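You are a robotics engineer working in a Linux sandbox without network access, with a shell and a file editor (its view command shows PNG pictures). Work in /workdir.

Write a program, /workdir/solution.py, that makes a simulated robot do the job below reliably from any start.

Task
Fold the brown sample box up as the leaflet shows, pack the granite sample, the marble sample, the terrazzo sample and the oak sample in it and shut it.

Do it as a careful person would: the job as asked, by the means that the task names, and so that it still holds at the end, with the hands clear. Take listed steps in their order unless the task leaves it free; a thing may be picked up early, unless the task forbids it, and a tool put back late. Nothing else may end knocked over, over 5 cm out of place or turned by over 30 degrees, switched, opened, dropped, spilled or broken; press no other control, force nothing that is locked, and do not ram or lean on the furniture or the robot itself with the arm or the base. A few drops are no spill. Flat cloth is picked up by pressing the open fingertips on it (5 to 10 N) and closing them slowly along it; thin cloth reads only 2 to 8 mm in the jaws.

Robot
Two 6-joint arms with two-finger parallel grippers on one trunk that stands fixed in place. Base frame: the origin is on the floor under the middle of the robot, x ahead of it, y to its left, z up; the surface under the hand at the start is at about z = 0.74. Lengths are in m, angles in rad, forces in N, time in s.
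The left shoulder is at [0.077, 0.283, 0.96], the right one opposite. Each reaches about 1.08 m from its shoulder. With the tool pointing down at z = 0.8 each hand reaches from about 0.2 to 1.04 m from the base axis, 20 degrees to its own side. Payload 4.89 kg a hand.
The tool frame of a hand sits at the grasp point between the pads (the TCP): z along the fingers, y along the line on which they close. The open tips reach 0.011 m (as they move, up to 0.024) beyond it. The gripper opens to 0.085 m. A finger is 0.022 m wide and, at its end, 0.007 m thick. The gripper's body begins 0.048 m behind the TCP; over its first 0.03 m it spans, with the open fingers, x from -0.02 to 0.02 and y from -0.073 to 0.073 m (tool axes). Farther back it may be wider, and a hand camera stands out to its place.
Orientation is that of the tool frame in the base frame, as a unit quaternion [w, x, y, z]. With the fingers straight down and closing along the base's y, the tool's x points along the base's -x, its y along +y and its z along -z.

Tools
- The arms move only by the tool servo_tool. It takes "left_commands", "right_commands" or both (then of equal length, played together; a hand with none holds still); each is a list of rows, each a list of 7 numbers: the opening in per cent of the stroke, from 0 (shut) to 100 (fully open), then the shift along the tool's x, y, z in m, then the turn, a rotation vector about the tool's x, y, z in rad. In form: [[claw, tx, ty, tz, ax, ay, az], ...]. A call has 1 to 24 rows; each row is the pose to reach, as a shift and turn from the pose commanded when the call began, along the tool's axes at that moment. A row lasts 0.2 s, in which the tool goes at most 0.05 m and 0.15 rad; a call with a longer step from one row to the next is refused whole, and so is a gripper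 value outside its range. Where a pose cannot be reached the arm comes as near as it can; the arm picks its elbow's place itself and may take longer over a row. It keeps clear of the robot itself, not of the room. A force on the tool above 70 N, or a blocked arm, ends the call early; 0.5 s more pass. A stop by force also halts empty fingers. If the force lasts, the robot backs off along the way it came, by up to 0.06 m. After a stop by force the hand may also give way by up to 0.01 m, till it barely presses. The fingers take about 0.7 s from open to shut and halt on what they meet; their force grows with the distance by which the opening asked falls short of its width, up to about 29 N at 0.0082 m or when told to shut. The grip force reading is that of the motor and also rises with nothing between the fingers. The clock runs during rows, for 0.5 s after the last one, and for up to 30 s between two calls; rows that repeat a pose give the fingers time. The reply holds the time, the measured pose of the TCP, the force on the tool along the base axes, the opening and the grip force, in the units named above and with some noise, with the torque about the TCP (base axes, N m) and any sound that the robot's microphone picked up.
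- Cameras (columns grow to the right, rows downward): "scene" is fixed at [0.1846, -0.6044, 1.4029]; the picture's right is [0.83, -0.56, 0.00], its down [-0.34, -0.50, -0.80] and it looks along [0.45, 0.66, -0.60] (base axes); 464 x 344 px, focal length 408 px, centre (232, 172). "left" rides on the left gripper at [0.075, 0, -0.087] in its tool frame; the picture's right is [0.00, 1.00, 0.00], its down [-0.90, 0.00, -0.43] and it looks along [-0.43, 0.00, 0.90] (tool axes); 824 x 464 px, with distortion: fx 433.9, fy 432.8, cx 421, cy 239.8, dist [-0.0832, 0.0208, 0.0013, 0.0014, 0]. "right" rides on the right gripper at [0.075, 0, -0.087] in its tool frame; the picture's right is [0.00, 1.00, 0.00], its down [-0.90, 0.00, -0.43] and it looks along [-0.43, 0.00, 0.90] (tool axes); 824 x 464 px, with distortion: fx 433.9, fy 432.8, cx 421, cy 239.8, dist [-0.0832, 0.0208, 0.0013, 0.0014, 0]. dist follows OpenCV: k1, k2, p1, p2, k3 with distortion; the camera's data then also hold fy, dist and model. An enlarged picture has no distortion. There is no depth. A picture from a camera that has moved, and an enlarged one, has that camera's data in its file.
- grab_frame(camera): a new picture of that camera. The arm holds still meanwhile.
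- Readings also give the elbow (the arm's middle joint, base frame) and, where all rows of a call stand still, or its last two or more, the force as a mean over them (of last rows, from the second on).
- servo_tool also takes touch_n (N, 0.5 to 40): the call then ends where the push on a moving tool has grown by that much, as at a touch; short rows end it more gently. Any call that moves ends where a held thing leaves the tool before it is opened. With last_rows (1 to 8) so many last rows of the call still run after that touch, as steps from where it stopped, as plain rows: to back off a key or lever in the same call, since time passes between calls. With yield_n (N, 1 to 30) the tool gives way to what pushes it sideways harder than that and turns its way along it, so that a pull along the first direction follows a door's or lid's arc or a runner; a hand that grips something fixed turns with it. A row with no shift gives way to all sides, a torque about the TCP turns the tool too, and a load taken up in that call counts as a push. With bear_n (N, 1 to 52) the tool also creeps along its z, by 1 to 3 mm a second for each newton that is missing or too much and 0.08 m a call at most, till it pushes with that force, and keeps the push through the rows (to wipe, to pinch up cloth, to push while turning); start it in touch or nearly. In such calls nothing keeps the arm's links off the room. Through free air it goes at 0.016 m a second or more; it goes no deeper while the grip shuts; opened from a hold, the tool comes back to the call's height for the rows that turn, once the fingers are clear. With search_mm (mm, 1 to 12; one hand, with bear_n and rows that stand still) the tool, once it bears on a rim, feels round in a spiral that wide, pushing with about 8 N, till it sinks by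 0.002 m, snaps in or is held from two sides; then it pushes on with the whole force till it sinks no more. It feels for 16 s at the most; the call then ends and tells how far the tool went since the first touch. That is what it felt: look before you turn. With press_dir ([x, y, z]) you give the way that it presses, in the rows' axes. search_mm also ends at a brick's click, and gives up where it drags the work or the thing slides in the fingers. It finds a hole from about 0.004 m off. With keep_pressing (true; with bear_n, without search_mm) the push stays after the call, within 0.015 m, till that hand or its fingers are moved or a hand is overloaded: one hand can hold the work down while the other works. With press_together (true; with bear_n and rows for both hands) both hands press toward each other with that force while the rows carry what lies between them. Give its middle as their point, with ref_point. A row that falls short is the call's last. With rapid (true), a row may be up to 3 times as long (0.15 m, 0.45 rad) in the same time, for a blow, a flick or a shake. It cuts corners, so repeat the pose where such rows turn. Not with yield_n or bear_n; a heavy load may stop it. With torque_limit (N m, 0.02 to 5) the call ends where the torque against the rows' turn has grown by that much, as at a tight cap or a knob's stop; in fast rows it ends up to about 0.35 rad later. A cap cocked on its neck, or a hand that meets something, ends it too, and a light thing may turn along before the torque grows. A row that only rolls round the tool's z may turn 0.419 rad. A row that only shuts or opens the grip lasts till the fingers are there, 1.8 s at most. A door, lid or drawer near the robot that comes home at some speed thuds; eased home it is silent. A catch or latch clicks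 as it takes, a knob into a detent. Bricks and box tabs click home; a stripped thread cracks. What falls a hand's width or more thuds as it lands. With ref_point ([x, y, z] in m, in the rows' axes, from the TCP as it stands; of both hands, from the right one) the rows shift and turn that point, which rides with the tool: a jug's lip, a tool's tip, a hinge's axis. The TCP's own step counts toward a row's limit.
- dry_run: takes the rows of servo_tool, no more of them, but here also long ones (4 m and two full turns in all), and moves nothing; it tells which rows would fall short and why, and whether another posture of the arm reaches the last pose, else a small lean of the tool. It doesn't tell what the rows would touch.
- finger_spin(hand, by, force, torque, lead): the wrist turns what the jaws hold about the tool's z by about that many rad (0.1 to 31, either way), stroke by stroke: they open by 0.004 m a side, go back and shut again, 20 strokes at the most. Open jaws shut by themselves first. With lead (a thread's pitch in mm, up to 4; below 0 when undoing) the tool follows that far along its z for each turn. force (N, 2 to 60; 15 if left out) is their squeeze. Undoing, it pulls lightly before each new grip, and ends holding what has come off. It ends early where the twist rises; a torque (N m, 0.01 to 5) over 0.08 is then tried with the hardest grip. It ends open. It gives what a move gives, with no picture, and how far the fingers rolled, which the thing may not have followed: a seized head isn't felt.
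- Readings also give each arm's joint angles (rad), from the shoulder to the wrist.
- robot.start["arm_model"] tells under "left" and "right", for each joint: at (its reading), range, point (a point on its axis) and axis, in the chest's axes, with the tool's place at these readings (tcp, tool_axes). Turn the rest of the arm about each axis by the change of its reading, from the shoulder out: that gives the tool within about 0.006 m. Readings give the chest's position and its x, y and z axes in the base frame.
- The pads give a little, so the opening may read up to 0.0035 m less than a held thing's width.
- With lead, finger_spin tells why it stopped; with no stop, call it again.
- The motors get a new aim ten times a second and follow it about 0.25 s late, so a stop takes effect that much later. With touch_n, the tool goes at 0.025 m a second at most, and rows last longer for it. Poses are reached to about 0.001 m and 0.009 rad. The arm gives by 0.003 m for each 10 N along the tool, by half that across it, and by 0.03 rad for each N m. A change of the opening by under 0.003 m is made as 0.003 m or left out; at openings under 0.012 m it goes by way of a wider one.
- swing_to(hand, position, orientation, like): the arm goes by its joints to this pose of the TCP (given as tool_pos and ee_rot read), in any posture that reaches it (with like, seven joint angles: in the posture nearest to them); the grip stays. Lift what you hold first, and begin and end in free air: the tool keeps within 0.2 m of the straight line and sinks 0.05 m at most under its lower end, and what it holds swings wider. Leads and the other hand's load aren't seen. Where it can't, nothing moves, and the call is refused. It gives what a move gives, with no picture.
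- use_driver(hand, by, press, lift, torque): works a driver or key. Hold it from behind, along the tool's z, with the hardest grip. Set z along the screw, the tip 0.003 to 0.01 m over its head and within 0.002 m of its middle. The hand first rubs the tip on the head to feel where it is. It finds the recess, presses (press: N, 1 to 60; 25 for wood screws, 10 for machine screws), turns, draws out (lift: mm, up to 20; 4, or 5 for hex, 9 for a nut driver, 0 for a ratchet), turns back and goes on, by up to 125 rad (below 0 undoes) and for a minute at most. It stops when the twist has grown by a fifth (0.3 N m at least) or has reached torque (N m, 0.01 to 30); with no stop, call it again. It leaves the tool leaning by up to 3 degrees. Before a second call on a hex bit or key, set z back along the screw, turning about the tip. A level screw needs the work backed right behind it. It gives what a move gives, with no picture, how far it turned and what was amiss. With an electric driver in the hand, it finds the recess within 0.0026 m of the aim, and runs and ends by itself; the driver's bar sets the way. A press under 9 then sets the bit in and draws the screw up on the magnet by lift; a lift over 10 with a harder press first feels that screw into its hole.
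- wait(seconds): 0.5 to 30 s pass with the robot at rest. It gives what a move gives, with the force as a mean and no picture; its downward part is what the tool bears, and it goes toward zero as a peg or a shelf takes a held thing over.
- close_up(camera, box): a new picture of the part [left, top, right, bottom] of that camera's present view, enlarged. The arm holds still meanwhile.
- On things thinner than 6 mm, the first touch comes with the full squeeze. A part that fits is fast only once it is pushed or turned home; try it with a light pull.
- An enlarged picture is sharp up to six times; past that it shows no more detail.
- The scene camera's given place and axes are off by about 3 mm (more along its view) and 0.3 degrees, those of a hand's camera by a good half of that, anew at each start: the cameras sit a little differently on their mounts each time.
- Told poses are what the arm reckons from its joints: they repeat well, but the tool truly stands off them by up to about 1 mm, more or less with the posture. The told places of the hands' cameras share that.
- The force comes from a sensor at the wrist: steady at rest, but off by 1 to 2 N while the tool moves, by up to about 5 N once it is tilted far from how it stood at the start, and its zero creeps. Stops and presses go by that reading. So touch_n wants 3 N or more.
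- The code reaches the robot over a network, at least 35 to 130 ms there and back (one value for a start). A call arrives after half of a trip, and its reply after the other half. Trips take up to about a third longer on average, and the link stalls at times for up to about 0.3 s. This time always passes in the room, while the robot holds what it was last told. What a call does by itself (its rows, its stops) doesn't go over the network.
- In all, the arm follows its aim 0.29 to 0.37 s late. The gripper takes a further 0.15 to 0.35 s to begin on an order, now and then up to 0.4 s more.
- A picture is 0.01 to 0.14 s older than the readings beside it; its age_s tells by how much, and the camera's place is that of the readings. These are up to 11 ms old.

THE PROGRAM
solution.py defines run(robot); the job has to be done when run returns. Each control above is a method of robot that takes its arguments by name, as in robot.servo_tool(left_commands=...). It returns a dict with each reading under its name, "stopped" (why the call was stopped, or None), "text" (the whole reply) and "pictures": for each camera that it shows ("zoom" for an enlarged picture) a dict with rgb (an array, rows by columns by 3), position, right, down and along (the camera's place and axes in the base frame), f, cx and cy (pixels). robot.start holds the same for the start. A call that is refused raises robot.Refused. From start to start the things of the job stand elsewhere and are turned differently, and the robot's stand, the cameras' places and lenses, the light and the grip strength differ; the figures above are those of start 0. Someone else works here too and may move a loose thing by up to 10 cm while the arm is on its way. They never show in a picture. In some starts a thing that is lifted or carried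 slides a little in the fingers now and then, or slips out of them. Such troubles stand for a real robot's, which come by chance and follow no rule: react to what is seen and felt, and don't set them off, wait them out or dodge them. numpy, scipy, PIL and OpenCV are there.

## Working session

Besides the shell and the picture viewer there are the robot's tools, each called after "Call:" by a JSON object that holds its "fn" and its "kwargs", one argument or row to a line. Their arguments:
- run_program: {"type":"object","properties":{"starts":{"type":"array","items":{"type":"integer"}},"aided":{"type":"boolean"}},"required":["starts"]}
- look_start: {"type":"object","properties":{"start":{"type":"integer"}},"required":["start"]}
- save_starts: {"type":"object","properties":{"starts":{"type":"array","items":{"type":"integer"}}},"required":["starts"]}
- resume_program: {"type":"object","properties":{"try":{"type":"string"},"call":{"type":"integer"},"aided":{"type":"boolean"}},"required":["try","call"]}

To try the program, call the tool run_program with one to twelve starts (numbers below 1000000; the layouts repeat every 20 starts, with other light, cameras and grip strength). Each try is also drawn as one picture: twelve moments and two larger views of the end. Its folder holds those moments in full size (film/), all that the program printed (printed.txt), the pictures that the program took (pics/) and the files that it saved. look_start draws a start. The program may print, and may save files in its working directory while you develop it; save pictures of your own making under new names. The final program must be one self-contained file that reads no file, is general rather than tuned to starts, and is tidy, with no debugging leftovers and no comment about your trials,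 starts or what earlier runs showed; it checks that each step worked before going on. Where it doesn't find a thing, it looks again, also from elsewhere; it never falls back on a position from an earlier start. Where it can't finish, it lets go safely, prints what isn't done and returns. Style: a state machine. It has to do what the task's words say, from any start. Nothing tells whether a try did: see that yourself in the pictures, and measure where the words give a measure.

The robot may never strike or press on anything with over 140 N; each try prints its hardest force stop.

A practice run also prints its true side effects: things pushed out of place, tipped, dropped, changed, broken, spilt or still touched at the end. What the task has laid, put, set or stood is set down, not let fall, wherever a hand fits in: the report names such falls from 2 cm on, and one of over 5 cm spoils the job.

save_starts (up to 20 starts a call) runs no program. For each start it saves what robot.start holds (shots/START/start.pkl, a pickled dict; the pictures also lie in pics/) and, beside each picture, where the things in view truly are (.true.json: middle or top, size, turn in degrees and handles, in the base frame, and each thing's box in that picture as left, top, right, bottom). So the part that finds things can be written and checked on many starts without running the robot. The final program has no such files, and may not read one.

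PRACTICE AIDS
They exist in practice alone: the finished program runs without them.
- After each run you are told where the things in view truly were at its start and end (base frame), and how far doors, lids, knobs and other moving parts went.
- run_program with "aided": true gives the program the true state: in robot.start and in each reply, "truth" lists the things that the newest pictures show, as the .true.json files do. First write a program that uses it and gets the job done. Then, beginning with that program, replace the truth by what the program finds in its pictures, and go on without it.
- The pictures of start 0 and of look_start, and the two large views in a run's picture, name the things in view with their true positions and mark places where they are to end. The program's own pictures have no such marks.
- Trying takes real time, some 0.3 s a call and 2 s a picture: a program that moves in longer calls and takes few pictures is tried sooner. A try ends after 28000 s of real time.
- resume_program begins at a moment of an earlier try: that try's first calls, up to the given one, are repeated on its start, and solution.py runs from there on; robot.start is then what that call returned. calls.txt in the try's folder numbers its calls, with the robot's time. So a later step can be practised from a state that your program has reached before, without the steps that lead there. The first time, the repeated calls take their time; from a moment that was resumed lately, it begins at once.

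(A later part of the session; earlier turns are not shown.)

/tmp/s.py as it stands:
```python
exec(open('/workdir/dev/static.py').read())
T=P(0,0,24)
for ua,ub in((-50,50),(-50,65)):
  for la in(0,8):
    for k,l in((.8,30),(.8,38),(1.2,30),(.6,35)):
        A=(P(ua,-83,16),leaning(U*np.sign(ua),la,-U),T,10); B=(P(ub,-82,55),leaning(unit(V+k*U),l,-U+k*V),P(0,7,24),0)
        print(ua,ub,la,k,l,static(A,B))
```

```bash
cd /workdir; cat src/c_robot.py; cat src/z_aid.py; cat dev/build.py
```

```text
# ------------------------------------------------------------------ the arms

def gripper_balls(gap):
    """Balls (x, y, z, radius) in tool axes that cover the gripper and its camera."""
    half, end = gap / 2, tip(gap)[2]
    balls = [(0, 0, -68, 20), (0, 0, -92, 39), (0, 0, -120, 39)]
    for s in (-1, 1):
        balls += [(0, 22 * s, -70, 20), (82, 12 * s, -97, 20), (55, 12 * s, -110, 12), (-38, 12 * s, -95, 14)]
        for x in (-1, 1):
            balls += [(7.5 * x, s * (half + 3.5), end - d, 3.5) for d in (3.5, 12, 22, 32)]
            balls += [(7 * x, s * (half + y), end - d, 7.5) for d, y in ((13, 6), (25, 11), (37, 17), (48, 23))]
            knuckle = np.linspace((s * (half + 22), end - 48), (s * (52 + 0.27 * half), -66), 4)[1:]
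            balls += [(10 * x, y, z, 10) for y, z in knuckle]
    return np.array(balls, float)


def placed(balls, axes, shift):
    return np.c_[balls[:, :3] @ axes.T + shift, balls[:, 3]]


class Arm:
    """The kinematics of one arm, to weigh moves before they are made. Joint angles are in rad."""

    JOINTS = [0, 1, 3, 4, 5, 6]

    def __init__(self, model, chest):
        self.home = np.array(model["at"])[self.JOINTS]
        self.low, self.high = np.array(model["range"])[self.JOINTS].T
        self.pivots = (np.array(model["point"])[self.JOINTS] + chest) * 1000
        self.spindles = np.array([unit(a) for a in np.array(model["axis"], float)[self.JOINTS]])
        self.tcp = (np.array(model["tcp"]) + chest) * 1000
        self.tool = Rotation.from_matrix(np.array(model["tool_axes"]).T).as_matrix()

        def tube(a, b, radius, count):
            return np.c_[np.linspace(a, b, count), np.full(count, radius)]

        _, shoulder, elbow, first, second, _ = self.pivots
        third = self.tcp - 242 * self.tool[:, 2]
        across, onward = unit(second - first), unit(third - second)
        self.links = [
            (1, tube(shoulder, elbow + 131 * across, 60, 8)),
            (2, tube(elbow, elbow + 131 * across, 58, 3)),
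            (2, tube(elbow, first, 45, 9)),
            (2, tube(first - 20 * across, first + 50 * across, 42, 3)),
            (3, tube(second, second - 60 * across, 40, 2)),
            (3, tube(second - 25 * onward, second + 50 * onward, 42, 4)),
            (4, tube(third - 25 * self.tool[:, 2], third + 90 * self.tool[:, 2], 42, 6)),
        ]

    def chain(self, joints):
        """The rotation and shift of each link from where it is in the model."""
        axes, shift, moves = np.eye(3), np.zeros(3), []
        turns = Rotation.from_rotvec(self.spindles * (joints - self.home)[:, None]).as_matrix()
        for pivot, joint in zip(self.pivots, turns):
            axes, shift = axes @ joint, shift + axes @ (pivot - joint @ pivot)
            moves.append((axes, shift))
        return moves

    def solve(self, pose, joints):
        """The joint angles next to the given ones that reach a pose, or None."""
        for _ in range(15):
            moves = self.chain(joints)
            point, axes = moves[-1][0] @ self.tcp + moves[-1][1], moves[-1][0] @ self.tool
            error = np.r_[pose.point - point, 300 * axes @ np.radians(turn_between(axes, pose.axes))]
            if np.abs(error).max() < 1:
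                return joints
            spindles = np.array([r @ a for (r, _), a in zip(moves, self.spindles)])
            pivots = np.array([r @ p + t for (r, t), p in zip(moves, self.pivots)])
            jacobian = np.c_[np.cross(spindles, point - pivots), 300 * spindles].T
            change = np.linalg.solve(jacobian.T @ jacobian + 10 * np.eye(6), jacobian.T @ error)
            joints = np.clip(joints + np.clip(change, -0.3, 0.3), self.low, self.high)
        return None

    def slack(self, joints):
        """How far the joints are from their limits, from a stretched elbow and from a straight wrist."""
        limits = np.degrees(np.minimum(joints - self.low, self.high - joints))
        return min(limits.min(), limits[2] - 8, np.degrees(np.arcsin(abs(np.sin(joints[4])))) - 12)

    def balls(self, joints, pose):
        moves = self.chain(joints)
        return np.vstack([placed(balls, *moves[link]) for link, balls in self.links]
                         + [placed(gripper_balls(pose.gap), pose.axes, pose.point)])


class Hand:
    """One hand: its readings, the pose that it was last told, and moves of it alone."""

    def __init__(self, rig, name):
        self.rig, self.name = rig, name
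        self.arm = Arm(rig.robot.start["arm_model"][name], np.array(rig.robot.start["chest position"]))
        self.aim = self.pose
        self.zero = np.zeros(3)

    def reading(self, name):
        return np.array(self.rig.readings[f"{self.name}_{name}"], float)

    @property
    def gap(self):
        return float(self.reading("finger_gap")) * 1000

    @property
    def pose(self):
        axes = Rotation.from_quat(np.roll(self.reading("ee_rot"), -1)).as_matrix()
        return Pose(self.reading("tool_pos") * 1000, axes, self.gap)

    @property
    def joints(self):
        return self.reading("joint angles")[Arm.JOINTS]

    @property
    def force(self):
        return self.reading("contact_force") - self.zero

    def take_aim(self):
        """Count the next moves from where the hand really is."""
        self.aim = self.pose._replace(gap=self.aim.gap)

    def tare(self):
        """With the hand at rest and free, count moves and forces from here."""
        self.take_aim()
        self.zero = self.reading("contact_force")

    def shifted(self, shift, gap=None):
        return Pose(self.aim.point + shift, self.aim.axes, gap)

    def reaches(self, *way):
        joints = self.joints
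        for step in interpolate({self: self.aim}, {self: way}, 100, 25):
            joints = self.arm.solve(step[self], joints)
            if joints is None:
                return False
        return True

    def move(self, *way, **how):
        return self.rig.move({self: way}, **how)

    def set_gap(self, gap):
        self.move(self.shifted(0, gap), dwell=3)

    def approach(self, *way):
        """Go slowly where nothing should be in the way."""
        if self.move(*way, step=10, touch=10):
            raise Snag(f"the {self.name} hand met something in its way")
        self.tare()

    def bear(self, push, tolerance=2.5, alone=False):
        """Press with that force (if alone, with none across it); tell whether it was reached."""
        heed = np.eye(3) if alone else np.outer(unit(push), unit(push))
        for _ in range(5):
            missing = heed @ (push + self.force)
            if np.abs(missing).max() < tolerance:
                return True
            self.move(self.shifted(np.clip(0.36 * missing, -6, 6)), step=4, dwell=1)
        return np.abs(heed @ (push + self.force)).max() < 2 * tolerance

    def ease_off(self):
        """Take the push off without sliding."""
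        self.move(self.pose._replace(gap=None), step=5)


class Rig:
    """Both hands, moved along ways of poses."""

    ROWS = 24

    def __init__(self, robot):
        self.robot = robot
        self.readings = robot.start
        self.left, self.right = self.hands = [Hand(self, "left"), Hand(self, "right")]

    def move(self, ways, step=45, twist=8, dwell=0, touch=None, carrying=False):
        """Move the hands along their ways together; tell whether a touch ended the move."""
        steps = interpolate({hand: hand.aim for hand in ways}, ways, step, twist)
        steps += steps[-1:] * dwell
        while steps:
            count = min(self.ROWS, int(140 / twist)) if self.turns_far(steps) else self.ROWS
            batch = steps[:count]
            orders = {f"{hand.name}_commands": [self.row(hand.aim, s[hand]) for s in batch] for hand in ways}
            if touch:
                orders["touch_n"] = touch
            self.readings = self.robot.servo_tool(**orders)
            for hand in ways:
                hand.aim = batch[-1][hand]
            why = self.readings["stopped"]
            if why:
                row = re.search(r"row (\d+)", why)
                rest = {hand: [s.get(hand, hand.aim) for s in steps[int(row[1]) - 1 if row else 0:]] for hand in self.hands}
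                for hand in self.hands:
                    hand.take_aim()
                if "held thing" in why and not carrying:  # only springy card that gave way
                    return self.move(rest, step, twist, 0, touch)
                if touch and not re.search("held thing|limit|block", why):
                    return True
                raise Snag(why)
            steps = steps[count:]
        return False

    def turns_far(self, steps):
        return any(np.linalg.norm(turn_between(hand.aim.axes, pose.axes)) > 140
                   for step in steps[:self.ROWS] for hand, pose in step.items())

    @staticmethod
    def row(start, pose):
        shift = (pose.point - start.point) @ start.axes / 1000
        rotvec = np.radians(turn_between(start.axes, pose.axes))
        return [float(x) for x in (np.clip(pose.gap / 0.85, 0, 100), *shift, *rotvec)]

    def wait(self, seconds):
        self.readings = self.robot.wait(seconds=seconds)

    def margin(self, ways, obstacles, load=None, starts=None):
        """The least room that the hands' ways leave: in mm to obstacles and the other arm, in degrees in the joints.

        load holds the balls, in tool axes, of what the moving hand carries.
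        """
        poses = {hand: hand.aim for hand in self.hands}
        joints = {hand: hand.joints for hand in self.hands}
        least = np.inf
        for moving, weigh in ([(starts, False)] if starts else []) + [(ways, True)]:
            for step in interpolate(poses, moving, 30 if weigh else 150, 15 if weigh else 30):
                poses.update(step)
                for hand, pose in step.items():
                    joints[hand] = hand.arm.solve(pose, joints[hand])
                    if joints[hand] is None:
                        return -np.inf
                if not weigh:
                    continue
                balls = {hand: hand.arm.balls(joints[hand], poses[hand]) for hand in self.hands}
                a, b = balls.values()
                least = min(least, (cdist(a[:, :3], b[:, :3]) - a[:, 3:] - b[:, 3]).min() - 12)
                for hand, pose in step.items():
                    own = balls[hand] if load is None else np.vstack([balls[hand], placed(load, pose.axes, pose.point)])
                    least = min(least, hand.arm.slack(joints[hand]), (obstacles.query(own[:, :3])[0] - own[:, 3]).min())
        return least




# ================= development only: truth-fed sight and logging
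import json, pickle, builtins, inspect
LOG=open('log.txt','w')
def print(*a): LOG.write(' '.join(map(str,a))+'\n'); LOG.flush()
np.set_printoptions(precision=1,suppress=True,linewidth=200)
SHORT={'right side':'Rs','left side':'Ls','right front ear':'Rfe','left front ear':'Lfe','right back ear':'Rbe','left back ear':'Lbe','front wall':'F','wall top':'T','inner wall':'I','back wall':'B','lid':'Lid','lid flap':'Fl','right lid wing':'Rw','left lid wing':'Lw'}
BX='brown sample box'
class Spy:
    def __init__(s,r):
        s.r=r; s.start=r.start; s.Refused=r.Refused; s.T={}; s.last={}; s.n=0; s.job=None; s.note(r.start)
        if 'left_tool_pos' not in s.start or 'arm_model' not in s.start:
            s.start={**START0,**s.start,**r.wait(seconds=.5)}
    def note(s,r):
        if 'truth' in r: s.T={t['name']:t for t in r['truth']}; s.last.update(s.T)
    def angles(s): return ' '.join('%s=%.0f'%(k,s.T[BX+' '+n]['now']) for n,k in SHORT.items() if BX+' '+n in s.T and abs(s.T[BX+' '+n]['now'])>=1.5)
    def __getattr__(s,name):
        f=getattr(s.r,name)
        def call(**kw):
            r=f(**kw); s.n+=1; s.note(r); j=s.job
            if j is not None and name!='grab_frame' and j.sight.box is not None:
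                fr=[x for x in inspect.stack(0)[1:8] if x.function not in('move','call','wait')]
                o='%d t%.0f %s'%(s.n,r['t'],'<'.join(x.function for x in fr[:2] if x.function!='run'))
                for k,h in(('A',j.front),('B',j.rear)):
                    p=j.box.from_base(np.array(r[h.name+'_tool_pos'])*1000+Rotation.from_quat(np.roll(r[h.name+'_ee_rot'],-1)).apply([0,0,24]))
                    if p[2]<225:
                        g=r[h.name+'_finger_gap']*1000
                        o+=' %s(%.0f %.0f %.0f)F(%.0f %.0f %.0f)'%(k,*p,*((np.array(r[h.name+'_contact_force'])-h.zero)@j.box.axes))+('g%.1f'%g if g>1 else '')
                b=s.T.get(BX)
                o+=' '+s.angles()+(' |%.0f %.0f'%tuple(j.box.from_base(np.array(b['centre'])*1000)[:2])+(' tilt%s'%b['tilt'] if b['tilt'] else '') if b else '')
                extra=[l for l in r['text'].split('\n') if l and not l.startswith(('t:','left_','right_','chest','left joints','right joints','stops so far')) and 'as much as was asked' not in l]
                print(o+(' !'+str(extra) if extra else ''))
            return r
        return call
def true_place(T):
    b=T[BX]; C=np.array(b['centre'][:2]); th=np.radians(b['yaw']); num=den=0
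    for n in ('lid flap','lid','inner wall','wall top','back wall','front wall'):
        t=T.get(BX+' '+n)
        if t and 'pivot' in t:
            d=np.array(t['pivot'][:2])-C; e=-(d[0]*np.cos(th)+d[1]*np.sin(th)); v=-d[0]*np.sin(th)+d[1]*np.cos(th); num+=e*v; den+=v*v
    if den>0.03: th+=np.clip(num/den,-.009,.009)
    th=np.degrees(th)
    return Place(*C*1000,th,1) if abs(th)<90 else Place(*C*1000,(th+360)%360-180,-1)
def true_folds(T,sense):
    o={}
    for name in BLANK:
        if name=='floor': continue
        if isinstance(name,tuple): n=('right ' if name[1]*sense>0 else 'left ')+{'wing':'lid wing'}.get(name[0],name[0])
        else: n={'front':'front wall','top':'wall top','inner':'inner wall','back':'back wall','lid':'lid','flap':'lid flap'}[name]
        if BX+' '+n in T: o[name]=T[BX+' '+n]['now']
    return o
LEAF={0:(.268,.812,-.168,.828),1:(.14,.748,-.26,.852),2:(.12,.92,-.308,.968),3:(.22,.84,-.24,.852),4:(.2,.72,-.252,.78),5:(.268,.972,-.16,.94),6:(.28,.892,-.14,.828),7:(.12,.892,-.32,.9),8:(.24,.78,-.172,.84),9:(.28,.772,-.148,.772),10:(.42,.744,-.04,.672),11:(.188,.896,-.248,.904),12:(.24,.924,-.2,.916),13:(.08,.712,-.34,.736),14:(.08,.892,-.332,.856),15:(.32,.856,-.12,.936),16:(.18,.784,-.24,.744),17:(.06,.868,-.372,.948),18:(.3,.884,-.14,.884),19:(.22,.816,-.188,.764)}
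WHERE=[(.505,.07),(.496,.032),(.639,.069),(.555,.065),(.533,-.074),(.66,.067),(.562,.185),(.631,-.108),(.556,.039),(.498,.097),(.533,.113),(.602,-.043),(.617,.083),(.445,-.104),(.559,-.06),(.665,.019),(.535,-.033),(.63,.003),(.617,.007),(.548,-.14)]
class TrueSight:
    def __init__(s,rig): s.rig=rig; s.spy=rig.robot; s.box=None; s.folds={n:0 for n in BLANK if n!='floor'}; s.samples={}; s.inside=set(); s.k=0; s.seen={}
    def take(s,hand):
        r=s.spy.grab_frame(camera=hand.name); s.seen.update(s.spy.T); pic=r['pictures'][hand.name]
        return pic and dict(pic=pic,hand=hand.name,pose=tuple(hand.pose),truth=s.spy.T)
    def save(s,kind,views,**kw):
        if not views or views[0] is None: return
        s.k+=1
        for v in views:
            if not isinstance(v['pic']['rgb'],bytes): v['pic']={**v['pic'],'rgb':cv2.imencode('.png',v['pic']['rgb'])[1].tobytes()}
        b=s.box and (s.box.x,s.box.y,s.box.heading,s.box.sense)
        pickle.dump(dict(kind=kind,views=views,box=b,folds=dict(s.folds),by=inspect.stack(0)[3].function,**kw),open('look%03d.pkl'%s.k,'wb'))
    def update(s,panels):
        T=s.spy.last
        if BX in T: s.box=true_place(T)
        f=true_folds(T,s.box.sense); s.folds.update({n:f[n] for n in panels if n in f})
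        for n in('granite','marble','terrazzo','oak'):
            t=T.get(n+' sample')
            if t and n not in s.inside: s.samples[n]=Place(t['centre'][0]*1000,t['centre'][1]*1000,t['yaw'])
    def find_blank(s,views):
        s.save('survey',views); s.update(())
        n=globals().get('LAYOUT',getattr(s.spy.r,'n',None)); n=n if isinstance(n,int) else np.argmin(np.linalg.norm(np.array(WHERE)*1000-(s.box.x,s.box.y),axis=1)); y0,x0,y1,x1=LEAF[n%20]
        a,b=vec(x0,y0,.74)*1000,vec(x1,y1,.74)*1000; f=np.cross(Z,unit(b-a)); f*=np.sign(f[0])
        s.backdrop=np.array([a+(b-a)*i+(f*.55+Z*.835)*j for i in np.linspace(0,1,60) for j in np.linspace(0,317,40)]); return True
    def calibrate(s,views): s.save('calibrate',views); s.update(())
    def map_table(s,views): pass
    def follow(s,views,panels): s.save('follow',views,panels=list(panels)); s.update(panels)
    def shift_box(s,d): s.box=Place(*s.box.to_base(d)[:2],s.box.heading,s.box.sense)
    def obstacles(s,but=None,with_box=False):
        return cKDTree(np.vstack([s.backdrop]+[sample_points(p) for n,p in s.samples.items() if n!=but]+([box_points(s.box,s.folds)] if with_box else [])))
    def loose_samples(s): return list(s.samples)
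    def refind(s,name,view):
        s.save('refind',[view],name=name); old=s.samples[name]; s.update(()); p=s.samples[name]
        return Place(p.x,p.y,old.heading+(p.heading-old.heading+90)%180-90)
    def packed(s,name): s.inside.add(name); del s.samples[name]
Sight=TrueSight
RESUME=None; STOP=None
def run(robot):
    spy=Spy(robot); job=Job(spy); spy.job=job
    if STOP: setattr(job,STOP,lambda: None)
    if RESUME:
        for h in job.rig.hands: h.aim=h.aim._replace(gap=0 if h.gap<6 else h.gap)
        job.sight.find_blank([dict(pic=r['pictures']['scene']) for r in [spy.grab_frame(camera='scene')] if not job.sight.seen.update(spy.T)])
        job.sight.folds.update(true_folds(spy.T,job.box.sense)); job.locked=job.folds['inner']>80
        for n,p in list(job.sight.samples.items()):
            if np.abs(job.box.from_base(p.origin)[:2]).max()<90: job.sight.packed(n)
        def survey(): return getattr(job,RESUME)
        job.survey=survey
    bo=job.back_off; cnt=[0]; lk=job.look; seen=Counter()
    class Quit(Exception): pass
    def back_off():
        bo(); cnt[0]+=1
        if cnt[0]>=MAXSNAG: raise Quit
    def look(*a,**k):
        lk(*a,**k); f=inspect.stack(0)[1].function
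        if 'hands' not in k and len(a)<2:
            seen[f]+=1
            if seen[f]>{'raise_sides':3,'pack':5}.get(f,2)+EXTRA: raise Quit
    job.back_off=back_off; job.look=look
    try: job.run()
    except Quit: print('QUIT')
    builtins.print('end t',job.rig.readings['t'],spy.angles())
MAXSNAG=3; EXTRA=1
"""build.py aided|dev|final [stop=STATE] [resume=STATE start=N] [extra=file]"""
import sys,pickle,numpy as np
mode=sys.argv[1]; o=dict(a.split('=') for a in sys.argv[2:])
parts={'aided':['a_base','c_robot','d_job','e_job','z_aid'],'dev':['a_base','b_vision','c_robot','d_job','e_job','z_aid','z_dev'],'final':['a_base','b_vision','c_robot','d_job','e_job']}[mode]
s='\n\n\n'.join(open('/workdir/src/%s.py'%p).read().strip('\n') for p in parts)+'\n'
if 'stop' in o: s+='STOP=%r\n'%o['stop']
if 'resume' in o:
    n=int(o['start']); st=pickle.load(open('/workdir/shots/%d/start.pkl'%(n if n<40 else n%20),'rb'))
    def pl(x): return {k:pl(v) for k,v in x.items()} if isinstance(x,dict) else np.array(x).tolist()
    s+='RESUME=%r; LAYOUT=%d; START0=%r\n'%(o['resume'],n,pl({k:st[k] for k in('arm_model','chest position')}))
if 'extra' in o: s+=open(o['extra']).read()
open('/workdir/solution.py','w').write(s); compile(s,'solution.py','exec')
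```

```bash
cd /workdir; cat src/d_job.py
```

```text
# ------------------------------------------------------------------ the job

SIDES = [("side", FAR), ("side", NEAR)]
EARS = [("front ear", NEAR), ("front ear", FAR), ("back ear", FAR), ("back ear", NEAR)]
WINGS = [("wing", FAR), ("wing", NEAR)]
ROLL = ["front", "top", "inner"]
COVER = ["back", "lid"]
# Where the samples go, the way that the jaws close there and the width that they take. The middle
# comes first, since the fingers need the room beside it.
SLOTS = [(vec(0, 36, 0), U, 48), (vec(0, -33, 0), U, 48), (vec(53.5, 1.5, 0), V, 60), (vec(-53.5, 1.5, 0), V, 60)]
CREEP = 6  # seconds for which a fold is held, so that the card springs back less


def best(options, margin_of, enough=6):
    """The first option that leaves enough room, else the one that leaves most; and that room."""
    top = None, -np.inf
    for option in options:
        room = margin_of(option)
        if room > top[1]:
            top = option, room
        if room >= enough:
            break
    return top


class Job:
    """The state machine. Each state looks whether its step is done; if so it names the next
    state, if not it does the step and names itself."""

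    def __init__(self, robot):
        self.rig = Rig(robot)
        self.sight = Sight(self.rig)
        self.locked = False

    def run(self):
        state, visits = self.survey, Counter()
        while state:
            visits[state] += 1
            if visits[state] > 12:
                print(f"not done: {state.__name__}")
                return
            try:
                state = state()
            except Snag as snag:
                print(f"{state.__name__}: {snag}")
                with suppress(Snag):
                    self.back_off()

    # ---- what all states share

    @property
    def box(self):
        return self.sight.box

    @property
    def folds(self):
        return self.sight.folds

    @property
    def front(self):
        return self.rig.right if self.box.sense > 0 else self.rig.left

    @property
    def rear(self):
        return self.other(self.front)

    def other(self, hand):
        return self.rig.left if hand is self.rig.right else self.rig.right

    def own(self, hand):
        """The direction, in the box's frame, of a hand's own side."""
        return -V if hand is self.front else V

    def nudge(self, hand, shift, gap=None):
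        return hand.shifted(self.box.axes @ shift, gap)

    def over_the_top(self, hand, goal):
        """A way to a pose that crosses above the box; a wound wrist turns the long way round."""
        level = box_points(self.box, self.folds, 200)[:, 2].max() + 55
        level = max(level, TABLE + 84, min(hand.aim.point[2], goal.point[2]))
        start, end = (p._replace(point=vec(*p.point[:2], max(level, p.point[2]))) for p in (hand.aim, goal))
        short = between(start, end, 0.5)
        long = short._replace(axes=short.axes @ turn(Z * 180))
        unwind = not hand.reaches(short, end) and hand.reaches(long, end)
        return [start, long if unwind else short, end, goal]

    def travel(self, goals):
        self.rig.move({hand: self.over_the_top(hand, goal) for hand, goal in goals.items()})

    def lookout(self, hand):
        return self.box.pose(vec(-55, 0, 290) + 130 * self.own(hand), gap=85)

    def look(self, panels=(), hands=None):
        """Measure the box's place and these folds with the cameras of the free hands."""
        hands = hands or self.rig.hands
        self.travel({hand: self.lookout(hand) for hand in hands})
        self.sight.follow([self.sight.take(hand) for hand in hands], panels)

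    def back_off(self):
        """Let go of everything and draw both hands back along their fingers."""
        for hand in self.rig.hands:
            hand.ease_off()
            if hand.gap > 2:
                hand.set_gap(min(85, hand.gap + 35))
            if self.box.where(hand.aim)[2] < 220:
                hand.move(hand.shifted(-60 * hand.aim.axes[:, 2]), step=12)

    def pin_pose(self, hand, spot, height):
        axes = leaning(self.own(hand), 30, self.own(hand))
        return self.box.pose(spot + Z * height, axes, tip_edge(axes, -Z), 0)

    def pin(self, hand, spot, newtons=52, brace=0 * U):
        """Press the box's floor on the table with one hand, braced to a side, and look at it with the other."""
        helper = self.other(hand)
        self.travel({hand: self.pin_pose(hand, spot, 70), helper: self.lookout(helper)})
        hand.approach(self.pin_pose(hand, spot, CARD + 7))
        hand.move(self.pin_pose(hand, spot, CARD - 0.33 * newtons), step=5, dwell=1)
        if not hand.bear(self.box.axes @ brace - Z * newtons, 3.5, alone=True):
            raise Snag("nothing to press on")
        self.look(hands=[helper])
        if np.linalg.norm(self.box.where(hand.pose, tip_edge(self.box.axes.T @ hand.aim.axes, -Z))[:2] - spot[:2]) > 25:
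            raise Snag("the box has been moved")

    def unpin(self, hand):
        hand.ease_off()
        hand.move(self.nudge(hand, Z * 6), step=5)

    def pinch_pose(self, hand, s, reach, lean, height=0, gap=None):
        axes = leaning(self.own(hand), lean, self.own(hand))
        return self.box.pose(vec(s * SIDE_U, 0, 28 + height) + reach * self.own(hand), axes, gap=gap)

    def pinch(self, hand, s, reach, lean):
        """Take a side wall between the fingers, which stands it upright, and look with the other hand."""
        helper = self.other(hand)
        out = self.box.axes @ U * s * 30 * cos(self.folds["side", s])
        above, low = (self.pinch_pose(hand, s, reach, lean, height, 44) for height in (50, 0))
        self.travel({hand: above._replace(point=above.point + out), helper: self.lookout(helper)})
        hand.approach(low._replace(point=low.point + out))
        hand.move(low, low._replace(gap=0), step=5, dwell=3)
        if not 1.5 < hand.gap < 5:
            raise Snag("the side wall is not between the fingers")

    def unpinch(self, hand):
        hand.ease_off()
        hand.set_gap(44)
        hand.move(self.nudge(hand, Z * 50))

    # ---- finding the things

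    def survey(self):
        """Find the blank, the samples and what stands behind them, and true the cameras on the blank."""
        views = []
        for x, z in ((420, 1090), (640, 1060)):
            self.rig.move({hand: [Pose(vec(x, y, z), DOWN, 85)] for hand, y in zip(self.rig.hands, (240, -240))})
            views += [self.sight.take(hand) for hand in self.rig.hands]
        if not self.sight.find_blank(views):
            raise Snag("the blank is not in sight")
        close = []
        for hand in self.rig.hands:
            helper = self.other(hand)
            self.rig.move({helper: [self.box.pose(vec(-60, 0, 290) + 300 * self.own(helper))]})
            for angle in (70, 0, -70):
                camera = self.box.axes.T @ -swing(U, V if hand is self.rig.right else -V, angle)
                hand.move(self.box.pose(vec(-20, 20, 250), pointing(-Z, camera)))
                close.append(self.sight.take(hand))
        self.sight.calibrate(close)
        self.sight.map_table(views + close)
        return self.raise_sides

    # ---- leaflet step 2: the sides

    def pry_pose(self, outward, point):
        """An upright finger whose tip touches that point from outside."""
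        axes = leaning(outward, -1, -U if abs(outward @ U) > 0.5 else outward)
        return self.box.pose(point, axes, tip_edge(axes, -outward), 0)

    def pry(self, hand, hinge, outward, length, start, top):
        """Press a fingertip against a panel's edge and lift it along its arc by friction."""
        edge = hinge + length * swing(outward, Z, start)
        beside = vec(*edge[:2], max(0, edge[2] - 10)) + 6 * outward
        self.travel({hand: self.pry_pose(outward, beside + Z * 60)})
        hand.approach(self.pry_pose(outward, beside + Z * 6))
        hand.move(self.pry_pose(outward, beside - outward - Z * 1.7), step=3, dwell=1)
        if beside[2] == 0:
            hand.bear(-Z * 4.5, 1.3)
        hand.move(self.nudge(hand, -12.5 * outward), step=3, dwell=1)
        if start < 10 and not hand.bear(self.box.axes @ outward * -21, 2):
            raise Snag("the finger found no edge")

        def rise(angle):
            return (length - 8) * swing(outward, Z, angle) + Z * 0.4 * min(angle, 4)

        for end, pace in ((max(36, start + 6), 1.5), (top, 3)):  # slowly while the crease gives way
            angles = np.linspace(start, end, int((end - start) / pace) + 1)[1:]
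            hand.move(*[self.nudge(hand, rise(angle) - rise(start)) for angle in angles], step=5)
            start = end
            if end < top and hand.force @ self.box.axes @ swing(outward, Z, end) < 2:
                raise Snag("the edge slipped off the finger")

    def side_room(self, s, hand, reach):
        spot = vec(s * SIDE_U, 0, MID) + reach * self.own(hand)
        way = [self.pry_pose(s * U, spot + s * U * (WALL + 6) + Z * z) for z in (60, 0)]
        way.append(self.pry_pose(s * U, on_panel(spot, s * U, Z, 136, 37)))
        holder = self.other(hand)
        starts = {hand: way[:1], holder: [self.pin_pose(holder, 25 * self.own(holder), 0)]}
        return self.rig.margin({hand: way}, self.sight.obstacles(), starts=starts)

    def raise_sides(self):
        self.look(SIDES)
        todo = [side for side in SIDES if self.folds[side] < 68]
        if not todo:
            return self.fold_ears
        s = todo[0][1]
        options = [(hand, reach) for reach in (30, 5, 55, 70) for hand in (self.front, self.rear)]
        (hand, reach), room = best(options, lambda option: self.side_room(s, *option), enough=4)
        if room < 2:
            return self.make_room
        holder = self.other(hand)
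        self.pin(holder, 25 * self.own(holder), brace=8 * s * U)
        hinge, outward = vec(s * SIDE_U, 0, MID) + reach * self.own(hand), s * U
        angle = self.folds["side", s]

        def arc(t):
            return self.pry_pose(outward, on_panel(hinge, outward, Z, t, np.interp(t, [56, 90], [43, 37])))

        if angle < 45:
            self.pry(hand, hinge - Z * MID, outward, WALL, angle, 56)
            angle = 60
        else:
            start = on_panel(hinge, outward, Z, angle, 40) + outward * 18
            self.travel({hand: self.pry_pose(outward, start + Z * 60)})
            hand.approach(self.pry_pose(outward, start))
        hand.move(*map(arc, np.linspace(angle, 136, 14)), step=7)
        self.rig.wait(CREEP)
        hand.move(self.nudge(hand, 20 * outward + Z * 15), self.nudge(hand, 40 * outward + Z * 50), step=10)
        self.folds["side", s] = 78
        self.unpin(holder)
        return self.raise_sides

    def make_room(self):
        """Slide the blank away from what keeps the fingers from its edges."""
        clear = self.sight.obstacles()
        flat = box_points(self.box, self.folds, 15)
        shifts = [r * swing(U, V, a) for r in (20, 35) for a in range(0, 360, 30)]
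        shift = max(shifts, key=lambda s: clear.query(flat + self.box.axes @ s)[0].min() - 0.2 * np.linalg.norm(s))
        hand = self.front
        self.pin(hand, 60 * V, newtons=15)
        hand.move(self.nudge(hand, shift * 1.1), step=5, dwell=1)
        self.unpin(hand)
        self.sight.shift_box(shift)
        return self.raise_sides

    # ---- leaflet step 3: the ears

    def fold_ears(self):
        self.look(SIDES + EARS)
        todo = [ear for ear in EARS if self.folds[ear] < 75]
        if not todo:
            return self.raise_front
        for ear in todo:
            self.fold_ear(*ear)
        return self.fold_ears

    def fold_ear(self, kind, s):
        hand = self.front if kind == "front ear" else self.rear
        holder, outward = self.other(hand), self.own(hand)
        self.pinch(holder, s, 30, 30)
        rest, self.folds["side", s] = self.folds["side", s], 90
        self.look(hands=[hand])
        hinge = vec(s * SIDE_U, 0, 30) + EAR_V * outward

        def arc(t, height=0):
            normal = -swing(-s * U, -outward, t)
            girth = max(np.abs(normal) @ vec(11, 7, 0), np.abs(normal) @ vec(7.5, 18, 0))
            return self.box.pose(on_panel(hinge, outward, -s * U, t, 34) + girth * normal + Z * height, gap=0)

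        self.travel({hand: arc(-15, 45)})
        hand.approach(arc(-15))
        hand.move(*map(arc, np.linspace(-15, 155, 15)), step=12)
        self.rig.wait(CREEP)
        hand.move(*map(arc, np.linspace(155, 70, 7)), arc(70, 50), step=15)
        self.unpinch(holder)
        self.folds.update({(kind, s): 88, ("side", s): rest})

    # ---- leaflet steps 4 and 5: the front wall

    def front_edge(self, u):
        return vec(u, -193 if 26 < abs(u) < 78 else -190, 0)

    def front_room(self, u):
        way = [self.pry_pose(-V, self.front_edge(u) - 6 * V + Z * z) for z in (60, 0)]
        starts = {self.front: way[:1], self.rear: [self.pin_pose(self.rear, vec(0.5 * u, 45, 0), 0)]}
        return self.rig.margin({self.front: way}, self.sight.obstacles(), starts=starts)

    def raise_front(self):
        self.look(ROLL)
        if self.folds["front"] > 30:
            return self.roll_front
        u, room = best((0, 15, -15, 52, -52), self.front_room, enough=4)
        if room < 2:
            return self.make_room
        hand = self.front
        self.pin(self.rear, vec(0.5 * u, 45, 0), brace=-8 * V)

        def push(lean, point):
            axes = leaning(-V, lean, -V)
            return self.box.pose(point, axes, tip() - 11 * U, 0)

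        def under(wall, bend):
            knee = vec(u, -WALL_V, MID) + 52 * swing(-V, Z, wall)
            return on_panel(knee, -V, Z, wall + bend, 38)

        if self.folds["inner"] + self.folds["top"] < 14:
            self.pry(hand, vec(u, -139, 0), -V, -139 - self.front_edge(u)[1], self.folds["inner"] + self.folds["top"], 59)
            radial = swing(-V, Z, 59)
            hand.move(self.nudge(hand, 10 * radial), self.nudge(hand, 10 * radial - 30 * V), step=10)
        else:
            self.travel({hand: push(30, vec(u, -200, 70))})
        hand.move(push(30, vec(u, -200, 45)), push(30, vec(u, -198, 12)), step=15)
        hand.move(push(30, vec(u, -175, 13)), step=6)
        path = ((5, 28), (15, 33), (30, 33), (45, 33), (60, 31), (75, 30), (90, 30))
        hand.move(*[push(30 * max(0, 1 - wall / 70), under(wall, bend)) for wall, bend in path], step=8)
        self.rig.wait(CREEP / 2)
        hand.move(push(0, under(75, 30)), push(0, under(60, 30)), push(0, under(60, 30) - 45 * V + Z * 10), step=15)
        self.folds.update(front=44, top=4, inner=21)
        self.unpin(self.rear)
        return self.raise_front

    def roll_pose(self, u, finger, v, z, lean, gap):
        """The pose that puts the tip of the inner (1) or outer (-1) finger at a point."""
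        return self.box.pose(vec(u, v, z), leaning(-V, lean, -U), tip(gap) + V * finger * gap / 2, gap)

    def ridge_pose(self, s, slant, camera, z):
        """The edge of the fingertips lies across the rolled wall's ridge."""
        toward = swing(V, s * U, slant)
        axes = leaning(toward, 35, camera * np.cross(toward, Z))
        return self.box.pose(vec(60 * s, -81, z), axes, tip_edge(axes, -Z), 0)

    def roll_room(self, option):
        s = option[0]
        ways = {self.front: [self.roll_pose(-45 * s, 0, -83, 15, 0, 10)],
                self.rear: [self.ridge_pose(*option, z) for z in (90, 45)]}
        return self.rig.margin(ways, self.sight.obstacles(), starts={hand: way[:1] for hand, way in ways.items()})

    def roll_front(self):
        """Roll the inner wall over between the open fingers, squeeze it flat and push its tabs home."""
        self.look(ROLL)
        if self.locked:
            return self.raise_lid
        options = [(s, slant, camera) for slant in (39, 25, 55) for s, camera in ((FAR, -1), (NEAR, 1), (NEAR, -1))]
        option, _ = best(options, self.roll_room, enough=10)
        hand, presser, u = self.front, self.rear, -45 * option[0]
        self.pin(presser, vec(0, 45, 0), newtons=42)
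        self.travel({hand: self.roll_pose(u, 1, -180, 90, 25, 32)})
        hand.move(self.roll_pose(u, 1, -165, 62, 25, 32), dwell=2)
        hand.tare()
        hand.move(*[self.roll_pose(u, 1, v, z, 25, 32) for v, z in ((-135, 74), (-103, 82), (-85, 84))], step=10)
        hand.move(*[self.roll_pose(u, 1, v, z, 25, 32) for v, z in ((-74, 81), (-66, 75), (-64, 67), (-64, 53))], step=5)
        for v, z, lean, gap in ((-93, 40, 12, 32), (-91, 36, 0, 32), (-90.5, 29, 0, 29), (-89.5, 22, 0, 24),
                                (-88.5, 17, 0, 17), (-88.3, 17, 0, 10)):
            hand.move(self.roll_pose(u, -1, v, z, lean, gap), step=4, dwell=2)
        hand.move(self.roll_pose(u, 0, -83.1, 15, 0, 0), step=4, dwell=2)
        if not 7 < hand.gap < 12:
            raise Snag("the rolled wall is not between the fingers")
        self.unpin(presser)
        presser.move(self.nudge(presser, Z * 80), self.ridge_pose(*option, 90))
        presser.approach(self.ridge_pose(*option, 62))
        for z in (50, 46, 43, 40, 37, 34, 31, 28, 25):
            presser.move(self.ridge_pose(*option, z), step=5, dwell=1)
            self.locked |= "click" in self.rig.readings["text"]
            if presser.force[2] > (44 if self.locked else 56):
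                break
        self.rig.wait(CREEP / 2)
        presser.ease_off()
        presser.move(self.nudge(presser, Z * 30), self.nudge(presser, Z * 60 + V * 80), step=20)
        hand.ease_off()
        hand.set_gap(50)
        hand.move(self.nudge(hand, Z * 60), step=15)
        if self.locked:
            self.folds.update({side: 89 for side in SIDES}, front=90, top=88, inner=92)
        return self.roll_front

    # ---- leaflet steps 6 and 7: the lid

    def under_lid(self, back, lid, reach=185):
        axes = leaning(V, np.interp(back + lid, [20, 138], [30, 10]), V)
        hinge, along, inward = lid_axes(back, lid)
        return self.box.pose(hinge + reach * along - MID * inward, axes, tip() - 11 * U, 0)

    def hold_tray(self, way):
        """Hold the tray by the side wall that leaves the rear hand most room for its way."""
        def room(option):
            grip = self.pinch_pose(self.front, option[0], 45, option[1], gap=3)
            starts = {self.front: [grip], self.rear: way[:1]}
            return self.rig.margin({self.front: [grip], self.rear: way}, self.sight.obstacles(), starts=starts)

        (s, lean), _ = best(product((NEAR, FAR), (40, 30)), room, enough=12)
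        self.pinch(self.front, s, 45, lean)

    def raise_lid(self):
        self.look(COVER)
        if self.folds["back"] > 28:
            return self.fold_wings
        hand, holder = self.rear, self.front
        path = ((15, 12), (30, 12), (45, 12), (60, 11), (75, 10), (90, 10), (90, 22), (90, 35), (90, 48))
        self.hold_tray([self.under_lid(*p) for p in path])
        self.look(hands=[hand])
        level, pivot = holder.aim, self.box.to_base(vec(0, -WALL_V - MID, 0))

        def tipped(angle):
            axes = turn(np.cross(self.box.axes @ V, Z) * angle)
            return Pose(pivot + axes @ (level.point - pivot), axes @ level.axes, None)

        beyond = self.under_lid(0, 0, 222)
        self.travel({hand: beyond._replace(point=beyond.point + Z * 100)})
        holder.move(tipped(5), tipped(10), step=10, twist=2)
        hand.approach(beyond._replace(point=beyond.point + Z * 42))
        hand.move(self.under_lid(10, 0, 188), step=15)
        holder.move(tipped(5), tipped(0), step=10, twist=2)
        holder.bear(-Z * 18, 4)
        hand.move(*[self.under_lid(*p) for p in path], step=20)
        self.rig.wait(CREEP)
        hand.move(*[self.under_lid(*p) for p in ((88, 35), (75, 28), (60, 24), (45, 20), (36, 18))], step=25)
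        hand.move(self.nudge(hand, Z * 90))
        self.folds.update(back=43, lid=23)
        self.unpinch(holder)
        return self.raise_lid

    def wing_pose(self, s, camera, angle, height=0, gap=None):
        """The fingers reach down along the lid and hold a wing that is folded by that angle."""
        hinge, along, inward = lid_axes(self.folds["back"], self.folds["lid"])
        wing = swing(s * U, inward, angle)
        point = hinge + s * WING_U * U + (108 + height) * along + 29 * wing
        return self.box.pose(point, pointing(-swing(along, wing, 10), camera * wing), gap=gap)

    def wing_way(self, s, camera):
        return [self.wing_pose(s, camera, *p) for p in ((60, 140, 60), (0, 140), (0, 0), (54, 0, 3), (108, 0))]

    def flap_pose(self, back, lid, angle, height=0, gap=None):
        hinge, along, inward = lid_axes(back, lid)
        flap = swing(along, inward, angle)
        return self.box.pose(hinge + LID * along + (12 + height) * flap, pointing(-flap, -U), gap=gap)

    def grip_card(self, hand):
        hand.set_gap(0)
        if not 1.5 < hand.gap < 5:
            raise Snag("the card is not between the fingers")

    def fold_wings(self):
        self.look(COVER + WINGS)
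        todo = [s for kind, s in WINGS if self.folds[kind, s] < 50]
        if not todo:
            return self.fold_flap
        hand = self.rear
        self.hold_tray(self.wing_way(todo[0], -todo[0]))
        for s in todo:
            self.look(COVER, [hand])
            camera, _ = best((-s, s), lambda c: self.rig.margin({hand: self.wing_way(s, c)}, self.sight.obstacles()))
            start = self.folds["wing", s]
            self.travel({hand: self.wing_pose(s, camera, 60, 140, 60)})
            hand.move(self.wing_pose(s, camera, start, 140), self.wing_pose(s, camera, start, 60))
            hand.approach(self.wing_pose(s, camera, start))
            self.grip_card(hand)
            hand.move(*[self.wing_pose(s, camera, t) for t in np.linspace(start, 108, 10)], twist=6)
            self.rig.wait(CREEP)
            hand.move(*[self.wing_pose(s, camera, t) for t in (90, 75, 63)])
            hand.set_gap(24)
            hand.move(self.wing_pose(s, camera, 63, 140))
            self.folds["wing", s] = 62
        self.unpinch(self.front)
        return self.fold_wings

    def fold_flap(self):
        self.look(COVER + ["flap"])
        if self.folds["flap"] > 48:
            return self.pack
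        hand = self.rear
        # The lid is leant back meanwhile, so that the wrist need not swing far over the tray.
        path = ((40, 22, 25), (38, 19, 50), (37, 17, 75), (35, 16, 90), (35, 16, 108))
        self.hold_tray([self.flap_pose(*p, gap=3) for p in path])
        self.look(COVER, [hand])
        back, lid, start = (self.folds[name] for name in COVER + ["flap"])
        self.travel({hand: self.flap_pose(back, lid, start, 70, 60)})
        hand.approach(self.flap_pose(back, lid, start))
        self.grip_card(hand)
        hand.move(*[self.flap_pose(*p) for p in path if p[2] > start], step=15, twist=6)
        self.rig.wait(CREEP)
        hand.move(self.flap_pose(35, 16, 85), self.flap_pose(back, lid, 63), step=20)
        hand.set_gap(30)
        hand.move(self.flap_pose(back, lid, 63, 60))
        self.folds["flap"] = 61
        self.look(hands=[hand])
        self.unpinch(self.front)
        return self.fold_flap
```

```bash
cd /workdir; cat src/e_job.py
```

```text
    # ---- packing

    def grasp_pose(self, sample, width, flip, height=0, gap=None):
        across = U if width == SAMPLE[0] else V
        return sample.pose(Z * (3 + height), pointing(-Z, flip * np.cross(across, Z)), tip(width), gap)

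    def slot_pose(self, slot, flip, height=0, gap=None):
        point, across, width = slot
        return self.box.pose(point + Z * (3 + CARD + height), pointing(-Z, flip * np.cross(across, Z)), tip(width), gap)

    def carry_way(self, grasp, drop, height, detour):
        """From a grasp up to that height, by the detour's points and round with the wrist, to above the slot."""
        spots = [grasp.point] + [self.box.to_base(point) for point in detour] + [drop.point]
        shares = [0] + [0.5] * len(detour) + [1]
        return [Pose(vec(*spot[:2], grasp.point[2] + height), between(grasp, drop, share).axes, grasp.gap)
                for spot, share in zip(spots, shares)]

    def plan_carry(self, name, slot):
        """The lowest way on which a hand can take a sample to a slot: (cost, hand, grasp flip, slot flip, way)."""
        sample, width = self.sight.samples[name], slot[2]
        obstacles = self.sight.obstacles(but=name, with_box=True)
        corners = np.array(list(product((-15, 0, 15), (-1, 0, 1), (tip(width)[2] - 7,), (13,))), float)
        load = corners * vec(1.2, width / 2 - 12, 1, 1)
        place = self.box.from_base(sample.origin)
        detours = [[]] + [[vec(u, place[1], 0), vec(u, 40, 0)] for u in (175, 205, -190) if place[1] > 60]
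        plans = []
        for hand in sorted(self.rig.hands, key=lambda h: -self.own(h) @ place):
            park = {self.other(hand): [self.parking(self.other(hand))]}

            def room(way, load=None):
                return self.rig.margin({hand: way}, obstacles, load, {hand: way[:1], **park})

            grasps = [f for f in (1, -1) if room([self.grasp_pose(sample, width, f, h, width + 18) for h in (90, 0)]) > 2]
            drops = [f for f in (1, -1) if room([self.slot_pose(slot, f, h, width + 8) for h in (90, 8)]) > 0]
            for height, detour, take, put in product((70, 105, 150, 200, 250), detours, grasps, drops):
                grasp, drop = self.grasp_pose(sample, width, take, gap=width), self.slot_pose(slot, put)
                way = self.carry_way(grasp, drop, height, detour)
                twist = np.linalg.norm(turn_between(grasp.axes, drop.axes))
                if twist < 150 and room(way + [self.slot_pose(slot, put, 60)], load) > 6:
                    return height, hand, take, put, detour
        return None

    def parking(self, hand):
        return self.box.pose(vec(-60, 0, 290) + 300 * self.own(hand), gap=0)

    def pack(self):
        self.look(COVER)
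        outside = self.sight.loose_samples()
        if not outside:
            return self.tuck_wings
        slot = SLOTS[len(SLOTS) - len(outside)]
        plans = {name: self.plan_carry(name, slot) for name in outside}
        plans = {name: plan for name, plan in plans.items() if plan}
        if not plans:
            raise Snag("no sample can be taken to the box")
        name = min(plans, key=lambda n: plans[n][0])
        height, hand, take, put, detour = plans[name]
        width = slot[2]
        self.travel({hand: self.grasp_pose(self.sight.samples[name], width, take, 90, 85),
                     self.other(hand): self.parking(self.other(hand))})
        sample = self.sight.refind(name, self.sight.take(hand))
        hand.move(self.grasp_pose(sample, width, take, 30, width + 18))
        hand.approach(self.grasp_pose(sample, width, take))
        hand.set_gap(0)
        if abs(hand.gap - width) > 4:
            raise Snag(f"the {name} is not between the fingers")
        hand.move(*self.carry_way(hand.aim, self.slot_pose(slot, put), height, detour), self.slot_pose(slot, put, 60),
                  step=30, carrying=True)
        hand.move(self.slot_pose(slot, put, 30), step=15)
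        hand.tare()
        hand.move(self.slot_pose(slot, put, -4), step=4, touch=4)
        hand.set_gap(width + 8)
        hand.move(self.nudge(hand, Z * 70), step=25)
        self.sight.packed(name)
        return self.pack

    # ---- leaflet step 8: shutting

    def wing_push(self, hand, s, lean, back, lid, out=0, height=0):
        """A finger's corner on the outer face of a wing, out mm from where it holds it tucked in."""
        toward = swing(Z, -V, 35) if hand is self.front and s == FAR else Z
        axes = pointing(-swing(toward, s * U, lean), -U)
        hinge, along, inward = lid_axes(back, lid)
        point = hinge + 120 * along + 23 * inward + s * U * (83.5 + out) + Z * height
        return self.box.pose(point, axes, tip() + vec(11 * s, 7, 0), 0)

    def tuck_wings(self):
        """Push both wings in and carry the lid over by them, till the side walls hold them."""
        self.look(COVER)
        back, lid = self.folds["back"], self.folds["lid"]
        if back + lid > 130:
            return self.tuck_flap
        path = [(back, lid)] + [p for p in ((55, 27), (68, 31), (80, 36), (89, 42), (92, 49), (92, 58)) if p[0] > back + 5]

        def ways(option, stations):
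            far, lean = option
            near = self.other(far)
            return {far: [self.wing_push(far, FAR, lean, *p) for p in stations],
                    near: [self.wing_push(near, NEAR, 20, *p) for p in stations]}

        def room(option):
            plan = ways(option, [(back, lid, 35, 90), (back, lid, 35)] + path + [(*path[-1], 25, 60)])
            return self.rig.margin(plan, self.sight.obstacles(), starts={hand: way[:1] for hand, way in plan.items()})

        options = [(self.front, 10), (self.rear, 15), (self.front, 6), (self.rear, 10), (self.front, 3), (self.rear, 6)]
        option, _ = best(options, room, enough=8)
        self.travel({hand: way[0] for hand, way in ways(option, [(back, lid, 35, 90)]).items()})
        self.rig.move(ways(option, [(back, lid, 35)]), step=20, dwell=1)
        for hand in self.rig.hands:
            hand.tare()
        self.rig.move(ways(option, path[:1]), step=5, dwell=1)
        self.rig.move(ways(option, path[1:]), step=8, dwell=1)
        self.rig.move(ways(option, [(*path[-1], 15), (*path[-1], 25, 60)]), step=10)
        self.folds.update(back=86, lid=58)
        self.folds.update({wing: 88 for wing in WINGS})
        return self.tuck_wings

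    def tuck_flap(self):
        """Lower the lid, back the box with one hand and guide the flap in behind the front wall with the other."""
        self.look(COVER + ["flap"])
        back, lid, flap = (self.folds[name] for name in COVER + ["flap"])
        if flap > 80 and lid > 74:
            return self.press_lid
        hand, backer, edge = self.front, self.rear, tip() - 11 * U

        def on_lid(back, lid, height=0):
            hinge, along, inward = lid_axes(back, lid)
            return self.box.pose(hinge + 45 * along - (MID + height) * inward, leaning(V, 15, V), edge, 0)

        def behind(v, z):
            return self.box.pose(vec(0, v, z), leaning(V, 15, V), edge, 0)

        def on_flap(lid, angle, height=0):
            hinge, along, inward = lid_axes(90, lid)
            point = on_panel(hinge + LID * along, along, inward, angle, 22) - height * swing(inward, -along, angle)
            return self.box.pose(point, leaning(-V, 40, -V), edge, 0)

        self.travel({backer: on_lid(back, lid, 50), hand: on_flap(68, flap, 110)})
        backer.approach(on_lid(back, lid, 10))
        backer.move(on_lid(max(back, 89), min(lid, 58)), on_lid(89, 65), on_lid(89, 73), step=5, dwell=1)
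        backer.move(on_lid(89, 73, 15), behind(108, 80), step=15)
        backer.approach(behind(104, 38))
        backer.move(behind(WALL_V + MID, 38), step=4)
        hand.move(on_flap(68, flap, 35))
        hand.approach(on_flap(68, flap, 12))
        path = [(68, flap)] + [(68, angle, -2) for angle in (75, 90, 104) if angle > flap] + [(73, 104, -2), (78, 103, -2)]
        hand.move(*[on_flap(*p) for p in path], step=4, dwell=1)
        hand.move(self.nudge(hand, -20 * V), self.nudge(hand, -40 * V + Z * 60), step=10)
        backer.move(self.nudge(backer, 15 * V), self.nudge(backer, 20 * V + Z * 60), step=15)
        self.folds.update(back=90, lid=78, flap=96)
        return self.tuck_flap

    def press_lid(self):
        """Press the lid down till it is flush with the rim."""
        self.look(["lid"])
        if self.folds["lid"] > 88:
            return None
        hand, spot = self.front, vec(0, -55, 0)
        self.travel({hand: self.pin_pose(hand, spot, 110)})
        hand.tare()
        if hand.move(self.pin_pose(hand, spot, RIM - 1.5), step=4, dwell=1, touch=12):
            raise Snag("the lid does not go down")
        self.rig.wait(CREEP)
        hand.move(self.nudge(hand, Z * 20), step=10)
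        self.folds.update(back=89, lid=91, flap=89)
        return self.press_lid


def run(robot):
    Job(robot).run()
```

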